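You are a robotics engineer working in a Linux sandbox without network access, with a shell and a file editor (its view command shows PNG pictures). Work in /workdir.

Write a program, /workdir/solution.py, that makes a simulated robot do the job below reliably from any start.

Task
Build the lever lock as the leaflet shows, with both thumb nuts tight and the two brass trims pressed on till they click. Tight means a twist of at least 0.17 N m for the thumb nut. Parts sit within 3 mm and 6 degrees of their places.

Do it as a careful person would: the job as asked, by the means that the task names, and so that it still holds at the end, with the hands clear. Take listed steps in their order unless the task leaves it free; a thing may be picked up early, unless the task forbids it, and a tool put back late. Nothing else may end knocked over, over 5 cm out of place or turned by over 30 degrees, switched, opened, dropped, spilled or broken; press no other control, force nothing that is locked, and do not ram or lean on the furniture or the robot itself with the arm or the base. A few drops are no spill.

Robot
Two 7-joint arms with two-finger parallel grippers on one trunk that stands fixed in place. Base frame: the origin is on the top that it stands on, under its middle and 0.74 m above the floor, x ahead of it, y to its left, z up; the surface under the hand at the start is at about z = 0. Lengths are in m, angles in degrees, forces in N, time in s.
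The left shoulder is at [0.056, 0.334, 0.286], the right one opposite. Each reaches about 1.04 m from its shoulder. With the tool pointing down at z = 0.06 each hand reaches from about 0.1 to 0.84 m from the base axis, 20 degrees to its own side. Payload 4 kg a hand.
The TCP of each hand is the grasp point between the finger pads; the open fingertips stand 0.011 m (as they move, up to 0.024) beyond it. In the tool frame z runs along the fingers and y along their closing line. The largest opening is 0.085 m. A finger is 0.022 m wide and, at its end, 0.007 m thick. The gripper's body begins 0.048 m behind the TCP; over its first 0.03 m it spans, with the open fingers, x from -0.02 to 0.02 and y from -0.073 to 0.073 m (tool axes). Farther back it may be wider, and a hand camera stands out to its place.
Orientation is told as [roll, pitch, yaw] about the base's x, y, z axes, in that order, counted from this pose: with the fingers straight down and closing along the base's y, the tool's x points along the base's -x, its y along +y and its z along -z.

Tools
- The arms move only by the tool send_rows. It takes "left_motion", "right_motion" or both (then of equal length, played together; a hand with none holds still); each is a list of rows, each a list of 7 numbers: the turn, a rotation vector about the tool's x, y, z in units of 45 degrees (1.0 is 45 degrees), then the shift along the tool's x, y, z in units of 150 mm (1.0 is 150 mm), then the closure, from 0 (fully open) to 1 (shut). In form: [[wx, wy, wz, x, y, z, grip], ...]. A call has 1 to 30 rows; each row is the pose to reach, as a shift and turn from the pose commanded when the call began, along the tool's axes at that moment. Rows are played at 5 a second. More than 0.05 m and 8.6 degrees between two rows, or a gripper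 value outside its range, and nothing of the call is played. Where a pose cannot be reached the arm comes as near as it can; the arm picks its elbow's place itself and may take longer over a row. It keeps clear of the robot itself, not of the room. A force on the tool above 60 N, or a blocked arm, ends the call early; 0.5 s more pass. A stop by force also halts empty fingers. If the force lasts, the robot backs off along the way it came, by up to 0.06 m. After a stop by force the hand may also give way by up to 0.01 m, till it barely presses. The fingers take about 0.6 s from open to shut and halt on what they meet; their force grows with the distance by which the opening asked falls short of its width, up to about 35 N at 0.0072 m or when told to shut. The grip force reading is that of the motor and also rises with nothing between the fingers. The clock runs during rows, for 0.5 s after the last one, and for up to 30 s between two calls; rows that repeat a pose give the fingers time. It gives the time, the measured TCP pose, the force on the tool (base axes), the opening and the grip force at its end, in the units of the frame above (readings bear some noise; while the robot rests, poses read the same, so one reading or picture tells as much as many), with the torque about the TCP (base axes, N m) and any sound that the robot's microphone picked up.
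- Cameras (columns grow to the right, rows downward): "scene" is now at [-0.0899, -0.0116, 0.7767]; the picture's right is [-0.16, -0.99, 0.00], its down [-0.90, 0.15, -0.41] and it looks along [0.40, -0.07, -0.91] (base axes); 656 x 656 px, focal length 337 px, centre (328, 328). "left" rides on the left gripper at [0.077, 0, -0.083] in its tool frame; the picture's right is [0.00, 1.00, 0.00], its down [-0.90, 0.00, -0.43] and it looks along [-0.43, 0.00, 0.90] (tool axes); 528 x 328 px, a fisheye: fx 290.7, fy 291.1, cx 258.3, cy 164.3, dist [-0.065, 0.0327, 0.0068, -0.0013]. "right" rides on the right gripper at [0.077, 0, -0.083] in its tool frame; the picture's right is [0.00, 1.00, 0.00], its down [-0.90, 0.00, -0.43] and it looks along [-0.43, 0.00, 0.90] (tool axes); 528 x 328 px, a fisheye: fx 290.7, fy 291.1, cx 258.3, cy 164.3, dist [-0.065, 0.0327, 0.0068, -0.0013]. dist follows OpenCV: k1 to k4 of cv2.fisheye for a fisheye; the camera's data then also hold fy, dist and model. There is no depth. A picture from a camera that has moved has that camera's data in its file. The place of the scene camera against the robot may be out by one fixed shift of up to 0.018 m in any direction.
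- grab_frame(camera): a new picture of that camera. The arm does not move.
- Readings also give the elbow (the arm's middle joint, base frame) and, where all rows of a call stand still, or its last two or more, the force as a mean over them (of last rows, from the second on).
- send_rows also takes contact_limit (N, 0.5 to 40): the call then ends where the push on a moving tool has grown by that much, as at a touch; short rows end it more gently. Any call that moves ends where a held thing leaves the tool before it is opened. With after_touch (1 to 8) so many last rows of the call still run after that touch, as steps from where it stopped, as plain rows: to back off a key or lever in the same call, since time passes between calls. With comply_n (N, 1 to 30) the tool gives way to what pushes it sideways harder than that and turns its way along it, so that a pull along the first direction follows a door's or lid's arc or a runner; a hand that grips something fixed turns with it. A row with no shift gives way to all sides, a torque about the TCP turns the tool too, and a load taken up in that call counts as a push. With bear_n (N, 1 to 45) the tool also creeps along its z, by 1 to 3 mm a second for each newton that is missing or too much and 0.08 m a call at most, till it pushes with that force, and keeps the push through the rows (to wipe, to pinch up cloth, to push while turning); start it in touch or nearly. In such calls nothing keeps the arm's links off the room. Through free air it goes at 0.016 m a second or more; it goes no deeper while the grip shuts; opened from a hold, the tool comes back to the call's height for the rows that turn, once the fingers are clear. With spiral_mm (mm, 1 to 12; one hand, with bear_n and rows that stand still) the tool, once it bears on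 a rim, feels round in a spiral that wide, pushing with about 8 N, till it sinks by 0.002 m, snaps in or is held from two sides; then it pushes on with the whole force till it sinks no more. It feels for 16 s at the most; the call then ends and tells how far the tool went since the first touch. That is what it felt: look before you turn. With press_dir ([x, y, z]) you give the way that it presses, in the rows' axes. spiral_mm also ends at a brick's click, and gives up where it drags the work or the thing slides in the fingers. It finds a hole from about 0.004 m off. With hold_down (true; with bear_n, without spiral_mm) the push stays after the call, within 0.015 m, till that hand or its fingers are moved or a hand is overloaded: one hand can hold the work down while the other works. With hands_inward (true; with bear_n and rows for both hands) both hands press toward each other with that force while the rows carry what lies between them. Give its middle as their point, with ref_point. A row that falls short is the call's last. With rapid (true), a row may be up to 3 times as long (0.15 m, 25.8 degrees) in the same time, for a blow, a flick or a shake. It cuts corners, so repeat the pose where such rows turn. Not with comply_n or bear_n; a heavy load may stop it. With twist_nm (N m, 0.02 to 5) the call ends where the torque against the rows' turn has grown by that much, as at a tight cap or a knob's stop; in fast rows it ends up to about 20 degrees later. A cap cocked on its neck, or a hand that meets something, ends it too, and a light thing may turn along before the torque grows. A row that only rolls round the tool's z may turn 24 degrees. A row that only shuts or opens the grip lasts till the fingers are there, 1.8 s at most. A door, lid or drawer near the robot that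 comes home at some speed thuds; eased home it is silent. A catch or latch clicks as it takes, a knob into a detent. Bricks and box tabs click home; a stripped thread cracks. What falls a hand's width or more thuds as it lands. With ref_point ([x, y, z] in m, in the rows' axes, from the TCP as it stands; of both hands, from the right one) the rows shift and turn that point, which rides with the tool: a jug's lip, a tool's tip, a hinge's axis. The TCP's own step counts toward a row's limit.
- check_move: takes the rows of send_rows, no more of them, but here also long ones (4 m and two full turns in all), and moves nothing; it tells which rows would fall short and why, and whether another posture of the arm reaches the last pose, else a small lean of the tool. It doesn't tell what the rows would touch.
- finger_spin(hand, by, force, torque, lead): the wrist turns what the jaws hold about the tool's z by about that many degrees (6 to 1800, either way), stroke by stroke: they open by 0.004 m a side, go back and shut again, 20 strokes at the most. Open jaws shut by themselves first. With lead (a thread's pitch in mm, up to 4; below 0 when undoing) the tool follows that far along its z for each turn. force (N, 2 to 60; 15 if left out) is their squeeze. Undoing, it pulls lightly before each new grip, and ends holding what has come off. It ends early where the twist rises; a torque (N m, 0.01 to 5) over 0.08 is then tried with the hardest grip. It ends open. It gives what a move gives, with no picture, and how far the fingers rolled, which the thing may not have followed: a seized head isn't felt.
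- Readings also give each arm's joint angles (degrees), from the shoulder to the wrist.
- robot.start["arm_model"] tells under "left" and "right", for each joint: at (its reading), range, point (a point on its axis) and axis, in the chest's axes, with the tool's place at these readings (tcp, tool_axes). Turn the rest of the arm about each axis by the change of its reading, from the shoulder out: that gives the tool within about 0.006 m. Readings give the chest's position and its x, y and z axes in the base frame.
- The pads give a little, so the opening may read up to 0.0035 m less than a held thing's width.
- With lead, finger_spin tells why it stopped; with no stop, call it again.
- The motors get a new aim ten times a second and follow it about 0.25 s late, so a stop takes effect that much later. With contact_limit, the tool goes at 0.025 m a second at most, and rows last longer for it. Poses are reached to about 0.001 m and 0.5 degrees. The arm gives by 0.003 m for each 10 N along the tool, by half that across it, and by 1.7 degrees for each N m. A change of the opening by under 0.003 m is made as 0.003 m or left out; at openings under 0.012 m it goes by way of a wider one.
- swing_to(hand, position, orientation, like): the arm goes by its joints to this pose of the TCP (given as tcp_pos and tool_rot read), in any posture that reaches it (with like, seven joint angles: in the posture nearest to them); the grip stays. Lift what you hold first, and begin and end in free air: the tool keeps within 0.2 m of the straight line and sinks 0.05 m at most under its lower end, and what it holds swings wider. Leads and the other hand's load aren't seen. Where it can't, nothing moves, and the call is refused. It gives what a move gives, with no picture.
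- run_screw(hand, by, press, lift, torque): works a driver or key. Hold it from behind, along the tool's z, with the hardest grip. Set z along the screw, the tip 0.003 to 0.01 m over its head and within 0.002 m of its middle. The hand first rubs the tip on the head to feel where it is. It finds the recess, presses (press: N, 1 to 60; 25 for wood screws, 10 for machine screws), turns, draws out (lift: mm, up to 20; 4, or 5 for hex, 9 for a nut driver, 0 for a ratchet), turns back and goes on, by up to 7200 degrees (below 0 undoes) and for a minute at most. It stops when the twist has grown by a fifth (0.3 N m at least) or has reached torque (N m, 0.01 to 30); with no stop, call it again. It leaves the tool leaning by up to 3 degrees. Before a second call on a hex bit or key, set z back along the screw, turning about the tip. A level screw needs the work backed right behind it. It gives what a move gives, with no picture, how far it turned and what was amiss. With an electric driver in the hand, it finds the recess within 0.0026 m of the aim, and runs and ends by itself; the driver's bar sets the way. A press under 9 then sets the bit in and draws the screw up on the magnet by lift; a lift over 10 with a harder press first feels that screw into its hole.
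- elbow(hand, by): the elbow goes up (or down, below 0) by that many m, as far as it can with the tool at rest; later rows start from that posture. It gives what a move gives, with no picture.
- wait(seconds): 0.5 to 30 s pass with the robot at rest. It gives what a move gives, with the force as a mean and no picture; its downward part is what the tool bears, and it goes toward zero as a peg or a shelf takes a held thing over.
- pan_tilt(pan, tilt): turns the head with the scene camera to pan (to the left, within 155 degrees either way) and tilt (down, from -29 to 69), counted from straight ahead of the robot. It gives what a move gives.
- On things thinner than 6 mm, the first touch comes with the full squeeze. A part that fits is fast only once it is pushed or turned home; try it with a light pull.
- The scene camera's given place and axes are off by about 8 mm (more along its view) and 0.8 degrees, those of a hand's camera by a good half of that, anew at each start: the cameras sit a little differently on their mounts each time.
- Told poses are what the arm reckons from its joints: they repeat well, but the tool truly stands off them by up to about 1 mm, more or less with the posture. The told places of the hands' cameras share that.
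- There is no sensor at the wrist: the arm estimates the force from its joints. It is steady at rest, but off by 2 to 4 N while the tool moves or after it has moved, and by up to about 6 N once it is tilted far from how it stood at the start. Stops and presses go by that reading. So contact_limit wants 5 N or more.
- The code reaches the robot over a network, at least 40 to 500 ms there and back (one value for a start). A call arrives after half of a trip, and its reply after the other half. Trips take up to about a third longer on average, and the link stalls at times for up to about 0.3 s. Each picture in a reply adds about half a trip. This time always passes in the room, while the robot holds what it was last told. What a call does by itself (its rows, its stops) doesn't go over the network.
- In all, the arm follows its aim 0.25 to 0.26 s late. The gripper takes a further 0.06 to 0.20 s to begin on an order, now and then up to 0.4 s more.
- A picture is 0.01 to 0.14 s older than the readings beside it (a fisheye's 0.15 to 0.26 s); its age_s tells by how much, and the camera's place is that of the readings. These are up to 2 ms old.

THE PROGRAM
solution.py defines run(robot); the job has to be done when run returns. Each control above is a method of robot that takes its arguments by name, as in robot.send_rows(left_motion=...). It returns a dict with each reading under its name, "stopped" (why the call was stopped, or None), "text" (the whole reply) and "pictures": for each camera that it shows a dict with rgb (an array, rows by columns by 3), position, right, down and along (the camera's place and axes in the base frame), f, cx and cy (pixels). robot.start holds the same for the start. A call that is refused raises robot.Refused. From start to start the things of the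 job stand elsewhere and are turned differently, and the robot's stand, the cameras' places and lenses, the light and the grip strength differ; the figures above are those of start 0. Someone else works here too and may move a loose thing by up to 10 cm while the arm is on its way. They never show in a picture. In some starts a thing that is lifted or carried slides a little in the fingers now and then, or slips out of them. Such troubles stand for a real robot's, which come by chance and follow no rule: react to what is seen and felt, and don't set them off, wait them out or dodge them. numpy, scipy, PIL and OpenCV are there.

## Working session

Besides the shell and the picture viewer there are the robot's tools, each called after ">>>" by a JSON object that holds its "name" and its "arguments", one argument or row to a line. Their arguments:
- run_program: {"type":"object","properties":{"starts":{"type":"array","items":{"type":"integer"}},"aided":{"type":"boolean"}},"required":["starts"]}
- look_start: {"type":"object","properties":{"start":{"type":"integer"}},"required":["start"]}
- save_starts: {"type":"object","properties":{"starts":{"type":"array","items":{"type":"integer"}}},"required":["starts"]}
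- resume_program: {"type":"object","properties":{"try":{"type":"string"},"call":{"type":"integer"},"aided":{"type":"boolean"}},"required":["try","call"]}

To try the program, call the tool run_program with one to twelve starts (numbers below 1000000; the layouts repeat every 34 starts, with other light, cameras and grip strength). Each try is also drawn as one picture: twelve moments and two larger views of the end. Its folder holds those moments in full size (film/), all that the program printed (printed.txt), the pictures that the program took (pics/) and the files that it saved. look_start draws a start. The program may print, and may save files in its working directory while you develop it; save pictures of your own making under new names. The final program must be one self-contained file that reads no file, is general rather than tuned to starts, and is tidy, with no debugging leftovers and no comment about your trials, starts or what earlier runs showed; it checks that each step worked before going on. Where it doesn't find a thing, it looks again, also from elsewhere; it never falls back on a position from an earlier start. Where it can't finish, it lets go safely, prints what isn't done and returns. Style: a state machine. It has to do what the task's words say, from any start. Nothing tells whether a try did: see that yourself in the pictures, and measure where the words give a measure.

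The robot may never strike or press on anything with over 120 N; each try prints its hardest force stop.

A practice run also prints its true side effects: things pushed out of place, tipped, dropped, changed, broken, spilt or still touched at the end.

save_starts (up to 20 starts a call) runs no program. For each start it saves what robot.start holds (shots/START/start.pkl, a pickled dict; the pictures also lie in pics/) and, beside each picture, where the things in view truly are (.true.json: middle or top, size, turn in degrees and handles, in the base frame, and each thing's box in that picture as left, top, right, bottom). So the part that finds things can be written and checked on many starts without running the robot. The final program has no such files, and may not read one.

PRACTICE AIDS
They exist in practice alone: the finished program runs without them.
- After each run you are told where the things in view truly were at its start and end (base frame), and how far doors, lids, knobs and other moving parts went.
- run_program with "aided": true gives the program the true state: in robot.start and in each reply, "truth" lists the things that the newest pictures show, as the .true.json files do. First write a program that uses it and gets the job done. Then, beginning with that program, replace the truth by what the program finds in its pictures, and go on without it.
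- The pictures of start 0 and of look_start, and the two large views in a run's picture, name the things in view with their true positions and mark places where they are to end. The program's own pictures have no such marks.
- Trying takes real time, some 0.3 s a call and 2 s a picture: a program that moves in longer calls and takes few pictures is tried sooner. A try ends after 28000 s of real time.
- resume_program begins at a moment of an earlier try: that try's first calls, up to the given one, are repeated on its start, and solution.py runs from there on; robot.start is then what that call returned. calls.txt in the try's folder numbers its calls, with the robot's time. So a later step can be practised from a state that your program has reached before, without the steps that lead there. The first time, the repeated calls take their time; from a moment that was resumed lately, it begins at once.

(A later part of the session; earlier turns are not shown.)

```bash
cd /workdir && sed -n 1,80p solution.py && tail -120 solution.py
```

```text
import collections
import contextlib
import functools
import heapq
import itertools
import time

import cv2
import numpy as np
from scipy.ndimage import percentile_filter
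from scipy.optimize import least_squares
from scipy.spatial import ConvexHull, Delaunay
from scipy.spatial.distance import cdist
from scipy.spatial.transform import Rotation

# ----------------------------------------------------------------------------------------------
# Poses (4 x 4 matrices; lengths in mm, angles in degrees)
# ----------------------------------------------------------------------------------------------

UP = np.array([0.0, 0.0, 1.0])
NO_LOAD = np.zeros((0, 4))


def shift(x=0.0, y=0.0, z=0.0):
    pose = np.eye(4)
    pose[:3, 3] = x, y, z
    return pose


def turn(x=0.0, y=0.0, z=0.0):
    """The pose that turns by this rotation vector."""
    pose = np.eye(4)
    pose[:3, :3] = cv2.Rodrigues(np.radians(np.array([x, y, z], float)))[0]
    return pose


def planar(x, y, z=0.0, yaw=0.0):
    return shift(x, y, z) @ turn(z=yaw)


def nudge(step):
    """The pose of six numbers: a shift, then a rotation vector."""
    return shift(*step[:3]) @ turn(*step[3:])


def inverse(pose):
    back = np.eye(4)
    back[:3, :3] = pose[:3, :3].T
    back[:3, 3] = -pose[:3, :3].T @ pose[:3, 3]
    return back


def apply(pose, points):
    return np.asarray(points, float) @ pose[:3, :3].T + pose[:3, 3]


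def rotation_vector(pose):
    return Rotation.from_matrix(pose[:3, :3]).as_rotvec(degrees=True)


def yaw_of(pose):
    return float(np.degrees(np.arctan2(pose[1, 0] - pose[0, 1], pose[0, 0] + pose[1, 1])))


def tilt_of(pose):
    return float(np.degrees(np.arccos(np.clip(pose[2, 2], -1, 1))))


def level(pose, z=0.0):
    return planar(*pose[:2, 3], z, yaw_of(pose))


def about(pose, yaw):
    """The motion that turns round the upright line through the pose."""
    return planar(*pose[:3, 3], yaw) @ shift(*-pose[:3, 3])


def apart(first, second):
    """The distance and the angle between two poses."""
    change = inverse(first) @ second
        arm.move(hover, step=12)
        if self.plan.final:
            part.pose = shift(z=-self.kind.drop) @ put.pose
            arm.open(opening)
            return self.inspect
        self.count("take it anew", 14)
        return self.doubt(put.pose) if part.strayed else self.choose

    def inspect(self):
        """Looks whether the part sits in its place. A nut that came tight, a trim that clicked and a key that went down do."""
        kind, place = self.step
        if self.settle(place if kind in FELT or self.pressed else self.bench.sits([self.arm.look()], kind, place)):
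            return self.accept
        self.count("get it to sit right", 4)
        return self.doubt(self.part.pose)

    def settle(self, place):
        """Notes where in the case the part sits; tells whether it does."""
        self.goal = place
        return place is not None

    def accept(self):
        self.part.pose = self.bench.case @ self.goal
        return self.press if self.kind in TRIMS and not self.pressed else self.note_done

    def press(self):
        """Rubs the trim round with the fingertips so that it finds its recess, and pushes harder and harder until it clicks."""
        pokes = self.planner.pokes([self.arm, self.cell.other(self.arm)], Part(self.kind, shift(z=-0.5) @ self.bench.case @ self.goal))
        arm, tool = next((poke for poke in pokes if all(apart(poke[1], old)[1] > 55 for old in self.poked[-3:])), pokes[0])
        above = shift(z=12) @ tool
        self.cell.travel(arm, [raised(above), tool])
        arm.move(above, POKE, step=15, rest=1)
        arm.feel(shift(z=-4) @ tool)
        self.cell.sounds.discard("snap")
        self.poked.append(tool)
        touch = arm.aim
        arm.play([shift(*apply(turn(z=45 * row), (min(row, 24 - row, 8) / 5, 0, -3))) @ touch for row in range(25)])
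        while "snap" not in self.cell.sounds and length(arm.read("ft_force")) < 53 and touch[2, 3] - arm.aim[2, 3] < 32:
            if arm.move(shift(z=-3 if length(arm.read("ft_force")) < 44 else -1.2) @ arm.aim, step=1, rest=1):
                break
        arm.move(above, step=5)
        arm.rise()
        if "snap" not in self.cell.sounds:
            if len(self.poked) < 8:
                return self.press
            self.flaws.append(f"the {self.kind.name} did not click")
        return self.note_done

    def note_done(self):
        self.bench.fitted.append((self.kind, self.goal))
        self.bench.replace(self.part)
        self.bench.strayed = self.lost = None
        self.bench.maybe_inside = self.placed = self.pressed = False
        self.bench.add([])
        for notes in self.tries, self.poked, self.planner.failed, self.planner.tumbled:
            notes.clear()
        return self.choose

    # Troubles, and the end

    def note_slip(self):
        pose = self.arm.tool @ self.plan.held
        fall = Relief(pose[:3, 3], self.bench.things(self.part)).headroom(apply(pose, self.kind.shape.points))
        self.doubt(shift(z=-max(fall, 0)) @ pose)
        self.count("hold it", 8)
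        self.back_off()
        return self.choose

    def back_off(self):
        self.arm.move(backed(self.arm.tool, 20), step=5)
        self.arm.rise()

    def recover(self):
        self.count("get over troubles", 10)
        if self.plan is None:
            return self.choose if self.bench else self.find_case
        self.tries[self.arm.side] += 1
        self.planner.failed.append((self.plan.put if self.arm.gripped else self.plan.take).tool)
        if self.arm.gripped:
            return self.set_down
        self.back_off()
        if self.tries["get over troubles"] > 1:
            self.cell.stand_back(self.bench.case[:3, 3] + 200 * UP)
        return self.choose

    def set_down(self):
        """Plans to let the held part go at a free spot, or else where it was taken."""
        plan, take = self.plan, self.plan.take
        self.plan = self.planner.way_down(plan) or plan._replace(held=inverse(take.tool) @ take.pose, put=take, final=False)
        self.part.strayed = True
        return self.carry

    def pass_over(self):
        """Goes on after a part that was felt to go down into its place, and that no picture shows to be off it."""
        self.flaws.append(f"the {self.kind.name} may not sit right")
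        self.goal = self.step[1]
        return self.note_done

    def give_up(self):
        for arm in self.cell.arms:
            with contextlib.suppress(Trouble):
                if arm.gripped:
                    arm.feel(shift(z=-arm.aim[2, 3]) @ arm.aim, step=3)
                    arm.open(arm.opening + 6)
            with contextlib.suppress(Trouble):
                arm.rise()
        left = STEPS[len(self.bench.fitted):] if self.bench else STEPS
        print("Not done:", ", ".join(kind.name for kind, _ in left))

    def finish(self):
        for arm in self.cell.arms:
            arm.rise()
        if "pop" in self.cell.sounds:
            self.flaws.append("a trim was heard to come off")
        print("Not done: " + ", ".join(self.flaws) if self.flaws else "The lock is built.")


def run(robot):
    job = Job(robot)
    job.run(job.find_case)
```

>>> {"name": "run_program", "arguments": {
  "starts": [610,611,612,614,615,616,617,622,625,626],
  "aided": false
}}

```text
start 610: the program ran to its end; ended at 1684 s after 1256 calls; force stops 0; side effects: none; picture: runs/040_start610/film.png
truly, at the start (base frame, m): latch bolt middle [0.173, -0.038, 0.009], turned 27.0 degrees; latch follower middle [0.345, -0.193, 0.011], turned -162.0 degrees; snib slide middle [0.281, 0.065, 0.01], turned -92.0 degrees; dead bolt middle [0.183, 0.054, 0.012], turned 14.0 degrees; red lever plate middle [0.369, 0.185, 0.018], turned 0.0 degrees; blue lever plate middle [0.463, 0.129, 0.018], turned 0.0 degrees; yellow lever plate middle [0.275, 0.186, 0.018], turned 0.0 degrees; green lever plate middle [0.275, 0.13, 0.018], turned 0.0 degrees; purple lever plate middle [0.369, 0.129, 0.018], turned 0.0 degrees; key barrel middle [0.44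, -0.115, 0.011], turned -151.0 degrees; spacer sleeve middle [0.531, -0.034, 0.013], turned 126.0 degrees; spacer sleeve middle [0.759, 0.124, 0.013], turned -83.0 degrees; clear lock plate middle [0.726, -0.056, 0.009], turned 169.0 degrees; spindle knob middle [0.585, -0.038, 0.034], turned -13.0 degrees; lever key middle [0.615, 0.171, 0.044], turned 0.0 degrees; thumb nut middle [0.145, 0.297, 0.007], turned -39.0 degrees
truly, at the end (base frame, m): latch bolt middle [0.377, 0.024, 0.031], turned 0.0 degrees; latch spring middle [0.456, 0.027, 0.031], turned -178.0 degrees; latch follower middle [0.345, -0.193, 0.011], turned -162.0 degrees; snib slide middle [0.452, -0.038, 0.036], turned 2.0 degrees; dead bolt middle [0.183, 0.054, 0.012], turned 14.0 degrees; red lever plate middle [0.369, 0.185, 0.018], turned 0.0 degrees; blue lever plate middle [0.463, 0.129, 0.018], turned 0.0 degrees; yellow lever plate middle [0.275, 0.186, 0.018], turned 0.0 degrees; green lever plate middle [0.275, 0.13, 0.018], turned 0.0 degrees; purple lever plate middle [0.369, 0.129, 0.018], turned 0.0 degrees; key barrel middle [0.44, -0.115, 0.011], turned -151.0 degrees; spacer sleeve middle [0.531, -0.034, 0.013], turned 126.0 degrees; spacer sleeve middle [0.759, 0.124, 0.013], turned -83.0 degrees; clear lock plate middle [0.726, -0.056, 0.009], turned 169.0 degrees; spindle knob middle [0.585, -0.038, 0.034], turned -13.0 degrees; lever key middle [0.615, 0.171, 0.044], turned 0.0 degrees
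snib: it does not go into its place
snib: it does not go into its place
snib: it does not go into its place
snib: it does not go into its place
snib: it does not go into its place
snib: it does not go into its place
snib: it does not go into its place
snib: it does not go into its place
snib: it does not go into its place
snib: it does not go into its place
snib: it does not go into its place
snib: too many tries to get over troubles
Not done: snib, follower, dead bolt, red lever, blue lever, yellow lever, green lever, purple lever, sleeve, sleeve, key barrel, clear plate, thumb nut, thumb nut, oval trim, round trim, key, knob

start 611: the program ran to its end; ended at 2494 s after 1216 calls; force stops 0; side effects: none; picture: runs/040_start611/film.png
truly, at the start (base frame, m): latch bolt middle [0.105, 0.023, 0.009], turned -122.0 degrees; latch spring middle [0.54, 0.017, 0.007], turned -31.0 degrees; latch follower middle [0.213, 0.111, 0.011], turned 129.0 degrees; snib slide middle [0.274, 0.073, 0.01], turned -172.0 degrees; dead bolt middle [0.236, 0.016, 0.012], turned 170.0 degrees; red lever plate middle [0.421, 0.193, 0.018], turned 2.0 degrees; blue lever plate middle [0.517, 0.14, 0.018], turned 2.0 degrees; yellow lever plate middle [0.327, 0.19, 0.018], turned 2.0 degrees; green lever plate middle [0.329, 0.134, 0.018], turned 2.0 degrees; purple lever plate middle [0.423, 0.137, 0.018], turned 2.0 degrees; key barrel middle [0.274, -0.065, 0.011], turned -118.0 degrees; spacer sleeve middle [0.559, 0.078, 0.013], turned 0.0 degrees; spacer sleeve middle [0.767, 0.197, 0.013], turned 41.0 degrees; clear lock plate middle [0.651, -0.127, 0.009], turned -36.0 degrees; spindle knob middle [0.6, 0.025, 0.034], turned 130.0 degrees;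 lever key middle [0.639, 0.191, 0.044], turned -7.0 degrees
truly, at the end (base frame, m): latch bolt middle [0.378, 0.023, 0.031], turned 0.0 degrees; latch spring middle [0.46, 0.028, 0.029], turned 0.0 degrees; latch follower middle [0.435, -0.006, 0.033], turned 1.0 degrees; snib slide middle [0.485, -0.04, 0.032], turned 0.0 degrees; dead bolt middle [0.365, -0.015, 0.034], turned 0.0 degrees; red lever plate middle [0.383, -0.015, 0.028], turned 0.0 degrees; blue lever plate middle [0.382, -0.015, 0.032], turned 0.0 degrees; yellow lever plate middle [0.383, -0.015, 0.036], turned 0.0 degrees; green lever plate middle [0.382, -0.015, 0.04], turned 0.0 degrees; purple lever plate middle [0.383, -0.015, 0.044], turned 0.0 degrees; key barrel middle [0.388, -0.041, 0.033], turned 0.0 degrees; spacer sleeve middle [0.354, -0.047, 0.035], turned 0.0 degrees; spacer sleeve middle [0.47, 0.005, 0.035], turned 42.0 degrees; clear lock plate middle [0.41, -0.007, 0.056], turned 0.0 degrees; spindle knob middle [0.438, -0.016, 0.059], turned -1.0 degrees; lever key middle [0.388, -0.042, 0.058], turned 0.0 degrees
latch bolt: it slipped out of the right hand
follower: it slipped out of the right hand
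follower: it has tipped between the pads
clear plate: it slipped out of the right hand
clear plate: the fingers did not close on it
clear plate: the fingers did not close on it
clear plate: the fingers did not close on it
thumb nut: it slipped out of the right hand
thumb nut: it has turned in the right hand
thumb nut: it slipped out of the right hand
The lock is built.

start 612: the program ran to its end; ended at 1686 s after 774 calls; force stops 0; side effects: none; picture: runs/040_start612/film.png
truly, at the start (base frame, m): latch bolt middle [0.24, 0.137, 0.009], turned 92.0 degrees; latch spring middle [0.387, -0.128, 0.007], turned -140.0 degrees; latch follower middle [0.075, 0.079, 0.011], turned 70.0 degrees; snib slide middle [0.507, 0.227, 0.01], turned -31.0 degrees; dead bolt middle [0.188, 0.255, 0.012], turned 172.0 degrees; red lever plate middle [0.481, -0.111, 0.018], turned -90.0 degrees; blue lever plate middle [0.425, -0.205, 0.018], turned -90.0 degrees; yellow lever plate middle [0.481, -0.017, 0.018], turned -90.0 degrees; green lever plate middle [0.425, -0.017, 0.018], turned -90.0 degrees; purple lever plate middle [0.425, -0.111, 0.018], turned -90.0 degrees; key barrel middle [0.16, -0.083, 0.011], turned 5.0 degrees; spacer sleeve middle [0.316, -0.475, 0.013], turned 48.0 degrees; spacer sleeve middle [0.217, -0.212, 0.013], turned 175.0 degrees; clear lock plate middle [0.224, -0.339, 0.009], turned 146.0 degrees; spindle knob middle [0.507, -0.376, 0.012], turned 145.0 degrees; lever key middle [0.452, -0.298, 0.044], turned -94.0 degrees
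truly, at the end (base frame, m): latch bolt middle [0.324, -0.078, 0.031], turned -90.0 degrees; latch spring middle [0.328, -0.16, 0.029], turned 90.0 degrees; latch follower middle [0.295, -0.136, 0.033], turned -90.0 degrees; snib slide middle [0.261, -0.185, 0.032], turned -89.0 degrees; dead bolt middle [0.285, -0.064, 0.034], turned -90.0 degrees; green lever plate middle [0.285, -0.083, 0.04], turned -90.0 degrees; purple lever plate middle [0.285, -0.083, 0.044], turned -91.0 degrees; key barrel middle [0.259, -0.089, 0.033], turned -91.0 degrees; spacer sleeve middle [0.253, -0.054, 0.035], turned 142.0 degrees; clear lock plate middle [0.293, -0.111, 0.056], turned -90.0 degrees; spindle knob middle [0.285, -0.139, 0.06], turned 90.0 degrees; lever key middle [0.257, -0.089, 0.058], turned -89.0 degrees; thumb nut middle [0.253, -0.054, 0.058], turned -67.0 degrees; thumb nut middle [0.305, -0.17, 0.058], turned 141.0 degrees; knob rose middle [0.285, -0.139, 0.056], turned -123.0 degrees; keyhole shield middle [0.255, -0.089, 0.055], turned -91.0 degrees
Not done: a trim was heard to come off

start 614: the program ran to its end; ended at 1480 s after 723 calls; force stops 0; side effects: none; picture: runs/040_start614/film.png
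truly, at the start (base frame, m): latch bolt middle [0.336, 0.681, 0.009], turned -82.0 degrees; latch spring middle [0.311, -0.039, 0.007], turned -52.0 degrees; latch follower middle [0.147, 0.608, 0.011], turned 153.0 degrees; snib slide middle [0.306, 0.585, 0.01], turned -100.0 degrees; dead bolt middle [0.244, 0.516, 0.012], turned -32.0 degrees; red lever plate middle [0.417, 0.334, 0.018], turned -89.0 degrees; blue lever plate middle [0.362, 0.239, 0.018], turned -89.0 degrees; yellow lever plate middle [0.415, 0.428, 0.018], turned -89.0 degrees; green lever plate middle [0.359, 0.427, 0.018], turned -89.0 degrees; purple lever plate middle [0.361, 0.333, 0.018], turned -89.0 degrees; key barrel middle [0.411, 0.689, 0.011], turned -50.0 degrees; spacer sleeve middle [0.2, 0.176, 0.013], turned -156.0 degrees; spacer sleeve middle [0.26, 0.237, 0.013], turned 113.0 degrees; clear lock plate middle [0.084, 0.167, 0.009], turned 1.0 degrees; spindle knob middle [0.503, 0.092, 0.034], turned -1.0 degrees; lever key middle [0.408, 0.144, 0.044], turned -84.0 degrees
truly, at the end (base frame, m): latch bolt middle [0.274, 0.372, 0.031], turned -90.0 degrees; latch spring middle [0.278, 0.29, 0.029], turned -90.0 degrees; latch follower middle [0.246, 0.314, 0.033], turned -90.0 degrees; snib slide middle [0.212, 0.265, 0.032], turned -90.0 degrees; dead bolt middle [0.235, 0.385, 0.034], turned -90.0 degrees; red lever plate middle [0.235, 0.368, 0.028], turned -90.0 degrees; blue lever plate middle [0.235, 0.367, 0.032], turned -90.0 degrees; yellow lever plate middle [0.235, 0.368, 0.036], turned -90.0 degrees; green lever plate middle [0.235, 0.367, 0.04], turned -90.0 degrees; purple lever plate middle [0.235, 0.368, 0.044], turned -90.0 degrees; key barrel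 middle [0.209, 0.362, 0.033], turned -90.0 degrees; spacer sleeve middle [0.203, 0.396, 0.035], turned -76.0 degrees; spacer sleeve middle [0.255, 0.28, 0.035], turned 133.0 degrees; clear lock plate middle [0.244, 0.339, 0.056], turned -90.0 degrees; spindle knob middle [0.236, 0.311, 0.059], turned 0.0 degrees; lever key middle [0.208, 0.362, 0.058], turned -90.0 degrees
The lock is built.

start 615: the program ran to its end; ended at 1566 s after 736 calls; force stops 0; side effects: none; picture: runs/040_start615/film.png
truly, at the start (base frame, m): latch bolt middle [0.378, 0.769, 0.009], turned -12.0 degrees; latch spring middle [0.159, 0.392, 0.007], turned 168.0 degrees; latch follower middle [0.27, 0.686, 0.011], turned -130.0 degrees; snib slide middle [0.337, 0.631, 0.01], turned 43.0 degrees; dead bolt middle [0.057, 0.623, 0.012], turned -147.0 degrees; red lever plate middle [0.477, 0.372, 0.018], turned -97.0 degrees; blue lever plate middle [0.411, 0.285, 0.018], turned -97.0 degrees; yellow lever plate middle [0.488, 0.465, 0.018], turned -97.0 degrees; green lever plate middle [0.432, 0.472, 0.018], turned -97.0 degrees; purple lever plate middle [0.421, 0.378, 0.018], turned -97.0 degrees; key barrel middle [0.208, 0.538, 0.011], turned 68.0 degrees; spacer sleeve middle [0.319, 0.284, 0.013], turned -97.0 degrees; spacer sleeve middle [0.488, 0.157, 0.013], turned -5.0 degrees; clear lock plate middle [0.197, 0.105, 0.009], turned 1.0 degrees; spindle knob middle [0.597, 0.08, 0.034], turned 129.0 degrees; lever key middle [0.423, 0.183, 0.044], turned -86.0 degrees
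truly, at the end (base frame, m): latch bolt middle [0.325, 0.422, 0.031], turned -90.0 degrees; latch spring middle [0.328, 0.34, 0.029], turned -90.0 degrees; latch follower middle [0.295, 0.365, 0.033], turned -89.0 degrees; snib slide middle [0.261, 0.315, 0.032], turned -89.0 degrees; dead bolt middle [0.285, 0.435, 0.034], turned -90.0 degrees; red lever plate middle [0.286, 0.418, 0.028], turned -91.0 degrees; blue lever plate middle [0.286, 0.418, 0.032], turned -90.0 degrees; yellow lever plate middle [0.286, 0.417, 0.036], turned -91.0 degrees; green lever plate middle [0.285, 0.417, 0.04], turned -91.0 degrees; purple lever plate middle [0.286, 0.417, 0.044], turned -91.0 degrees; key barrel middle [0.26, 0.412, 0.033], turned -90.0 degrees; spacer sleeve middle [0.305, 0.33, 0.035], turned -90.0 degrees; spacer sleeve middle [0.253, 0.446, 0.035], turned -15.0 degrees; clear lock plate middle [0.293, 0.389, 0.056], turned -90.0 degrees; spindle knob middle [0.285, 0.362, 0.059], turned -180.0 degrees; lever key middle [0.26, 0.411, 0.058], turned -90.0 degrees
yellow lever: it slipped out of the left hand
thumb nut: it slipped out of the left hand
The lock is built.

start 616: the program ran to its end; ended at 1444 s after 688 calls; force stops 0; side effects: none; picture: runs/040_start616/film.png
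truly, at the start (base frame, m): latch bolt middle [0.293, -0.191, 0.009], turned 6.0 degrees; latch spring middle [0.304, 0.064, 0.007], turned -159.0 degrees; latch follower middle [0.542, 0.034, 0.011], turned -46.0 degrees; snib slide middle [0.251, 0.049, 0.01], turned -152.0 degrees; dead bolt middle [0.055, 0.189, 0.012], turned 97.0 degrees; red lever plate middle [0.4, 0.184, 0.018], turned 0.0 degrees; blue lever plate middle [0.494, 0.127, 0.018], turned 0.0 degrees; yellow lever plate middle [0.306, 0.184, 0.018], turned 0.0 degrees; green lever plate middle [0.306, 0.128, 0.018], turned 0.0 degrees; purple lever plate middle [0.4, 0.128, 0.018], turned 0.0 degrees; key barrel middle [0.216, -0.048, 0.011], turned -64.0 degrees; spacer sleeve middle [0.694, 0.001, 0.013], turned 20.0 degrees; spacer sleeve middle [0.564, -0.04, 0.013], turned -8.0 degrees; clear lock plate middle [0.613, -0.169, 0.009], turned -135.0 degrees; spindle knob middle [0.693, 0.28, 0.034], turned -45.0 degrees; lever key middle [0.63, 0.165, 0.044], turned -1.0 degrees
truly, at the end (base frame, m): latch bolt middle [0.378, 0.024, 0.031], turned 0.0 degrees; latch spring middle [0.461, 0.028, 0.029], turned -180.0 degrees; latch follower middle [0.435, -0.005, 0.033], turned -1.0 degrees; snib slide middle [0.485, -0.039, 0.032], turned 0.0 degrees; dead bolt middle [0.365, -0.016, 0.034], turned 0.0 degrees; red lever plate middle [0.383, -0.015, 0.028], turned 0.0 degrees; blue lever plate middle [0.382, -0.015, 0.032], turned 0.0 degrees; yellow lever plate middle [0.382, -0.015, 0.036], turned 0.0 degrees; green lever plate middle [0.382, -0.015, 0.04], turned 0.0 degrees; purple lever plate middle [0.382, -0.015, 0.044], turned 0.0 degrees; key barrel middle [0.388, -0.041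, 0.033], turned 0.0 degrees; spacer sleeve middle [0.47, 0.005, 0.035], turned 47.0 degrees; clear lock plate middle [0.41, -0.007, 0.056], turned 0.0 degrees; spindle knob middle [0.437, -0.014, 0.059], turned -90.0 degrees; lever key middle [0.388, -0.043, 0.058], turned -1.0 degrees; thumb nut middle [0.354, -0.047, 0.058], turned 17.0 degrees
The lock is built.

start 617: the program ran to its end; ended at 1809 s after 808 calls; force stops 0; side effects: none; picture: runs/040_start617/film.png
truly, at the start (base frame, m): latch bolt middle [0.539, 0.604, 0.009], turned 125.0 degrees; latch spring middle [0.473, 0.142, 0.007], turned -109.0 degrees; latch follower middle [0.288, 0.597, 0.011], turned -147.0 degrees; snib slide middle [0.346, 0.432, 0.01], turned 130.0 degrees; dead bolt middle [0.42, 0.53, 0.012], turned 92.0 degrees; red lever plate middle [0.479, 0.316, 0.018], turned -97.0 degrees; blue lever plate middle [0.411, 0.23, 0.018], turned -97.0 degrees; yellow lever plate middle [0.491, 0.409, 0.018], turned -97.0 degrees; green lever plate middle [0.435, 0.416, 0.018], turned -97.0 degrees; purple lever plate middle [0.423, 0.323, 0.018], turned -97.0 degrees; key barrel middle [0.322, 0.706, 0.011], turned -94.0 degrees; spacer sleeve middle [0.385, -0.067, 0.013], turned 64.0 degrees; spacer sleeve middle [0.265, 0.16, 0.013], turned -153.0 degrees; clear lock plate middle [0.219, -0.005, 0.009], turned 36.0 degrees; spindle knob middle [0.433, 0.001, 0.042], turned -36.0 degrees; lever key middle [0.484, 0.074, 0.044], turned -94.0 degrees
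truly, at the end (base frame, m): latch bolt middle [0.324, 0.323, 0.031], turned -90.0 degrees; latch spring middle [0.328, 0.24, 0.029], turned -90.0 degrees; latch follower middle [0.294, 0.264, 0.033], turned -91.0 degrees; snib slide middle [0.261, 0.215, 0.032], turned -90.0 degrees; dead bolt middle [0.286, 0.335, 0.034], turned -90.0 degrees; red lever plate middle [0.285, 0.318, 0.028], turned -90.0 degrees; blue lever plate middle [0.285, 0.317, 0.032], turned -90.0 degrees; yellow lever plate middle [0.285, 0.318, 0.036], turned -90.0 degrees; green lever plate middle [0.285, 0.317, 0.04], turned -90.0 degrees; purple lever plate middle [0.286, 0.318, 0.044], turned -92.0 degrees; key barrel middle [0.259, 0.311, 0.033], turned -90.0 degrees; spacer sleeve middle [0.254, 0.346, 0.035], turned 143.0 degrees; spacer sleeve middle [0.305, 0.23, 0.035], turned -138.0 degrees; clear lock plate middle [0.293, 0.289, 0.056], turned -90.0 degrees; spindle knob middle [0.284, 0.261, 0.059], turned -1.0 degrees; lever key middle [0.258, 0.311, 0.058], turned -91.0 degrees
thumb nut: the left arm was stopped on its way
The lock is built.

start 622: the program ran to its end; ended at 902 s after 310 calls; force stops 0; side effects: none; picture: runs/040_start622/film.png
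truly, at the start (base frame, m): latch bolt middle [0.228, -0.153, 0.009], turned 92.0 degrees; latch spring middle [0.52, -0.061, 0.007], turned -142.0 degrees; latch follower middle [0.082, -0.141, 0.011], turned -42.0 degrees; snib slide middle [0.145, 0.266, 0.01], turned 141.0 degrees; dead bolt middle [0.181, -0.027, 0.012], turned 92.0 degrees; red lever plate middle [0.403, 0.182, 0.018], turned 1.0 degrees; blue lever plate middle [0.498, 0.127, 0.018], turned 1.0 degrees; yellow lever plate middle [0.309, 0.181, 0.018], turned 1.0 degrees; green lever plate middle [0.31, 0.125, 0.018], turned 1.0 degrees; purple lever plate middle [0.404, 0.126, 0.018], turned 1.0 degrees; key barrel middle [0.255, 0.052, 0.011], turned 153.0 degrees; spacer sleeve middle [0.578, 0.151, 0.013], turned -9.0 degrees; spacer sleeve middle [0.549, -0.158, 0.013], turned -10.0 degrees; clear lock plate middle [0.647, 0.002, 0.009], turned -6.0 degrees; spindle knob middle [0.726, 0.129, 0.042], turned 91.0 degrees; lever key middle [0.642, 0.177, 0.044], turned 2.0 degrees
truly, at the end (base frame, m): latch bolt middle [0.378, 0.024, 0.031], turned 0.0 degrees; latch spring middle [0.46, 0.028, 0.029], turned 0.0 degrees; latch follower middle [0.082, -0.141, 0.011], turned -42.0 degrees; snib slide middle [0.171, 0.355, 0.01], turned 147.0 degrees; dead bolt middle [0.181, -0.027, 0.012], turned 92.0 degrees; red lever plate middle [0.403, 0.182, 0.018], turned 1.0 degrees; blue lever plate middle [0.498, 0.127, 0.018], turned 1.0 degrees; yellow lever plate middle [0.309, 0.181, 0.018], turned 1.0 degrees; green lever plate middle [0.31, 0.125, 0.018], turned 1.0 degrees; purple lever plate middle [0.404, 0.126, 0.018], turned 1.0 degrees; key barrel middle [0.255, 0.052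, 0.011], turned 153.0 degrees; spacer sleeve middle [0.578, 0.151, 0.013], turned -9.0 degrees; spacer sleeve middle [0.549, -0.158, 0.013], turned -10.0 degrees; clear lock plate middle [0.647, 0.002, 0.009], turned -6.0 degrees; spindle knob middle [0.726, 0.129, 0.042], turned 91.0 degrees; thumb nut middle [0.245, -0.047, 0.007], turned 172.0 degrees
snib: the right arm was stopped on its way
snib: the right arm was stopped on its way
snib: too many tries to find it
Not done: snib, follower, dead bolt, red lever, blue lever, yellow lever, green lever, purple lever, sleeve, sleeve, key barrel, clear plate, thumb nut, thumb nut, oval trim, round trim, key, knob

start 625: the program ran to its end; ended at 1586 s after 733 calls; force stops 0; side effects: none; picture: runs/040_start625/film.png
truly, at the start (base frame, m): latch bolt middle [0.209, 0.486, 0.009], turned 153.0 degrees; latch spring middle [0.38, -0.025, 0.007], turned 22.0 degrees; latch follower middle [0.237, 0.301, 0.011], turned 171.0 degrees; snib slide middle [0.081, 0.237, 0.01], turned 114.0 degrees; dead bolt middle [0.349, 0.314, 0.012], turned -4.0 degrees; red lever plate middle [0.382, 0.129, 0.018], turned -90.0 degrees; blue lever plate middle [0.327, 0.035, 0.018], turned -90.0 degrees; yellow lever plate middle [0.382, 0.223, 0.018], turned -90.0 degrees; green lever plate middle [0.326, 0.223, 0.018], turned -90.0 degrees; purple lever plate middle [0.326, 0.129, 0.018], turned -90.0 degrees; key barrel middle [0.263, 0.363, 0.011], turned -67.0 degrees; spacer sleeve middle [0.021, 0.083, 0.013], turned -117.0 degrees; spacer sleeve middle [0.384, -0.092, 0.021], turned -43.0 degrees; clear lock plate middle [0.154, -0.175, 0.009], turned -90.0 degrees; spindle knob middle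 [0.476, -0.17, 0.034], turned -29.0 degrees; lever key middle [0.364, -0.121, 0.044], turned -90.0 degrees
truly, at the end (base frame, m): latch bolt middle [0.224, 0.122, 0.031], turned -90.0 degrees; latch spring middle [0.228, 0.04, 0.029], turned 90.0 degrees; latch follower middle [0.195, 0.065, 0.033], turned -90.0 degrees; snib slide middle [0.162, 0.014, 0.032], turned -90.0 degrees; dead bolt middle [0.185, 0.136, 0.034], turned -90.0 degrees; red lever plate middle [0.185, 0.118, 0.028], turned -90.0 degrees; blue lever plate middle [0.185, 0.118, 0.032], turned -90.0 degrees; yellow lever plate middle [0.185, 0.117, 0.036], turned -90.0 degrees; green lever plate middle [0.185, 0.117, 0.04], turned -90.0 degrees; purple lever plate middle [0.185, 0.118, 0.044], turned -90.0 degrees; key barrel middle [0.16, 0.112, 0.033], turned -91.0 degrees; spacer sleeve middle [0.205, 0.03, 0.035], turned -133.0 degrees; spacer sleeve middle [0.153, 0.146, 0.035], turned -16.0 degrees; clear lock plate middle [0.194, 0.091, 0.056], turned -90.0 degrees; spindle knob middle [0.185, 0.062, 0.059], turned 0.0 degrees; lever key middle [0.16, 0.113, 0.058], turned -91.0 degrees
round trim: the right hand finds no way there
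The lock is built.

start 626: the program ran to its end; ended at 1564 s after 786 calls; force stops 0; side effects: none; picture: runs/040_start626/film.png
truly, at the start (base frame, m): latch bolt middle [0.588, 0.573, 0.009], turned 140.0 degrees; latch spring middle [0.486, 0.227, 0.015], turned 40.0 degrees; latch follower middle [0.261, 0.709, 0.011], turned -55.0 degrees; snib slide middle [0.189, 0.405, 0.01], turned -126.0 degrees; dead bolt middle [0.32, 0.544, 0.012], turned 90.0 degrees; red lever plate middle [0.488, 0.292, 0.018], turned -94.0 degrees; blue lever plate middle [0.425, 0.203, 0.018], turned -94.0 degrees; yellow lever plate middle [0.494, 0.386, 0.018], turned -94.0 degrees; green lever plate middle [0.438, 0.39, 0.018], turned -94.0 degrees; purple lever plate middle [0.432, 0.296, 0.018], turned -94.0 degrees; key barrel middle [0.177, 0.515, 0.011], turned 162.0 degrees; spacer sleeve middle [0.425, -0.014, 0.021], turned 26.0 degrees; spacer sleeve middle [0.398, 0.083, 0.007], turned -13.0 degrees; clear lock plate middle [0.178, 0.063, 0.009], turned -150.0 degrees; spindle knob middle [0.544, -0.015, 0.034], turned -32.0 degrees; lever key middle [0.423, 0.027, 0.044], turned -103.0 degrees
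truly, at the end (base frame, m): latch bolt middle [0.324, 0.323, 0.031], turned -90.0 degrees; latch spring middle [0.328, 0.24, 0.029], turned 90.0 degrees; latch follower middle [0.294, 0.264, 0.033], turned -90.0 degrees; snib slide middle [0.262, 0.215, 0.032], turned -91.0 degrees; dead bolt middle [0.285, 0.335, 0.034], turned -90.0 degrees; blue lever plate middle [0.285, 0.317, 0.032], turned -90.0 degrees; yellow lever plate middle [0.285, 0.318, 0.036], turned -90.0 degrees; green lever plate middle [0.285, 0.318, 0.04], turned -90.0 degrees; purple lever plate middle [0.285, 0.317, 0.044], turned -90.0 degrees; key barrel middle [0.259, 0.312, 0.033], turned -90.0 degrees; spacer sleeve middle [0.254, 0.346, 0.035], turned 56.0 degrees; spacer sleeve middle [0.305, 0.229, 0.035], turned 10.0 degrees; clear lock plate middle [0.293, 0.289, 0.056], turned -90.0 degrees; spindle knob middle [0.285, 0.262, 0.059], turned 0.0 degrees; lever key middle [0.26, 0.312, 0.058], turned -90.0 degrees; thumb nut middle [0.253, 0.346, 0.058], turned 113.0 degrees
The lock is built.
```

```bash
cd /workdir; ls src; wc -l src/*; for s in 610 612 622; do echo == $s; ls runs/040_start$s; ls runs/040_start$s/pics | wc -l; done
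```

```text
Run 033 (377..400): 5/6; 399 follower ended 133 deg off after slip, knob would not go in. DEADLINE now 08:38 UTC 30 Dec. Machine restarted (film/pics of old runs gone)
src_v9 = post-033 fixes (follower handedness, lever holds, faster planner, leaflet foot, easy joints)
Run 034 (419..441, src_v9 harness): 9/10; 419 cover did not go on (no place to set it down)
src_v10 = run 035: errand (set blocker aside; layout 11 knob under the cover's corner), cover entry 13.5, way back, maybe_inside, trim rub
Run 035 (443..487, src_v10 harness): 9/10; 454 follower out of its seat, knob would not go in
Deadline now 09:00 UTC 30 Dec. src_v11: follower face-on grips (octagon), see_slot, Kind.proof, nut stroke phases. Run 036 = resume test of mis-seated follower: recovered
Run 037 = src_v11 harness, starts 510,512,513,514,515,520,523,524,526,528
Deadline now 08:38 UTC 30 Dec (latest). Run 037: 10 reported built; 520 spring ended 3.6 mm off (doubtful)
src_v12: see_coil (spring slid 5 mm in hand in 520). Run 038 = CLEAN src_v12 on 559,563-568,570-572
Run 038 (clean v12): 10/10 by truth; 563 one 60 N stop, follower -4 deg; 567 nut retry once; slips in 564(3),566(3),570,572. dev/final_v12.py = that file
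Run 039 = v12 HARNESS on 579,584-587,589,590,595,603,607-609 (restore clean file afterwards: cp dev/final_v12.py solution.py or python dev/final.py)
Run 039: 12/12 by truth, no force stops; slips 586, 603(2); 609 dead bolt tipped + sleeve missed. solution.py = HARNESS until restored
10_geometry.py
20_shapes.py
25_parts.py
30_pictures.py
40_finding.py
50_limb.py
60_arm.py
65_views.py
70_planning.py
80_job.py
   298 src/10_geometry.py
   103 src/20_shapes.py
   198 src/25_parts.py
   320 src/30_pictures.py
   534 src/40_finding.py
   299 src/50_limb.py
   237 src/60_arm.py
    63 src/65_views.py
   302 src/70_planning.py
   549 src/80_job.py
  2903 total
== 610
calls.txt
film
film.png
pics
printed.txt
solution.py
366
== 612
calls.txt
film
film.png
pics
printed.txt
solution.py
158
== 622
calls.txt
film
film.png
pics
printed.txt
solution.py
184
```

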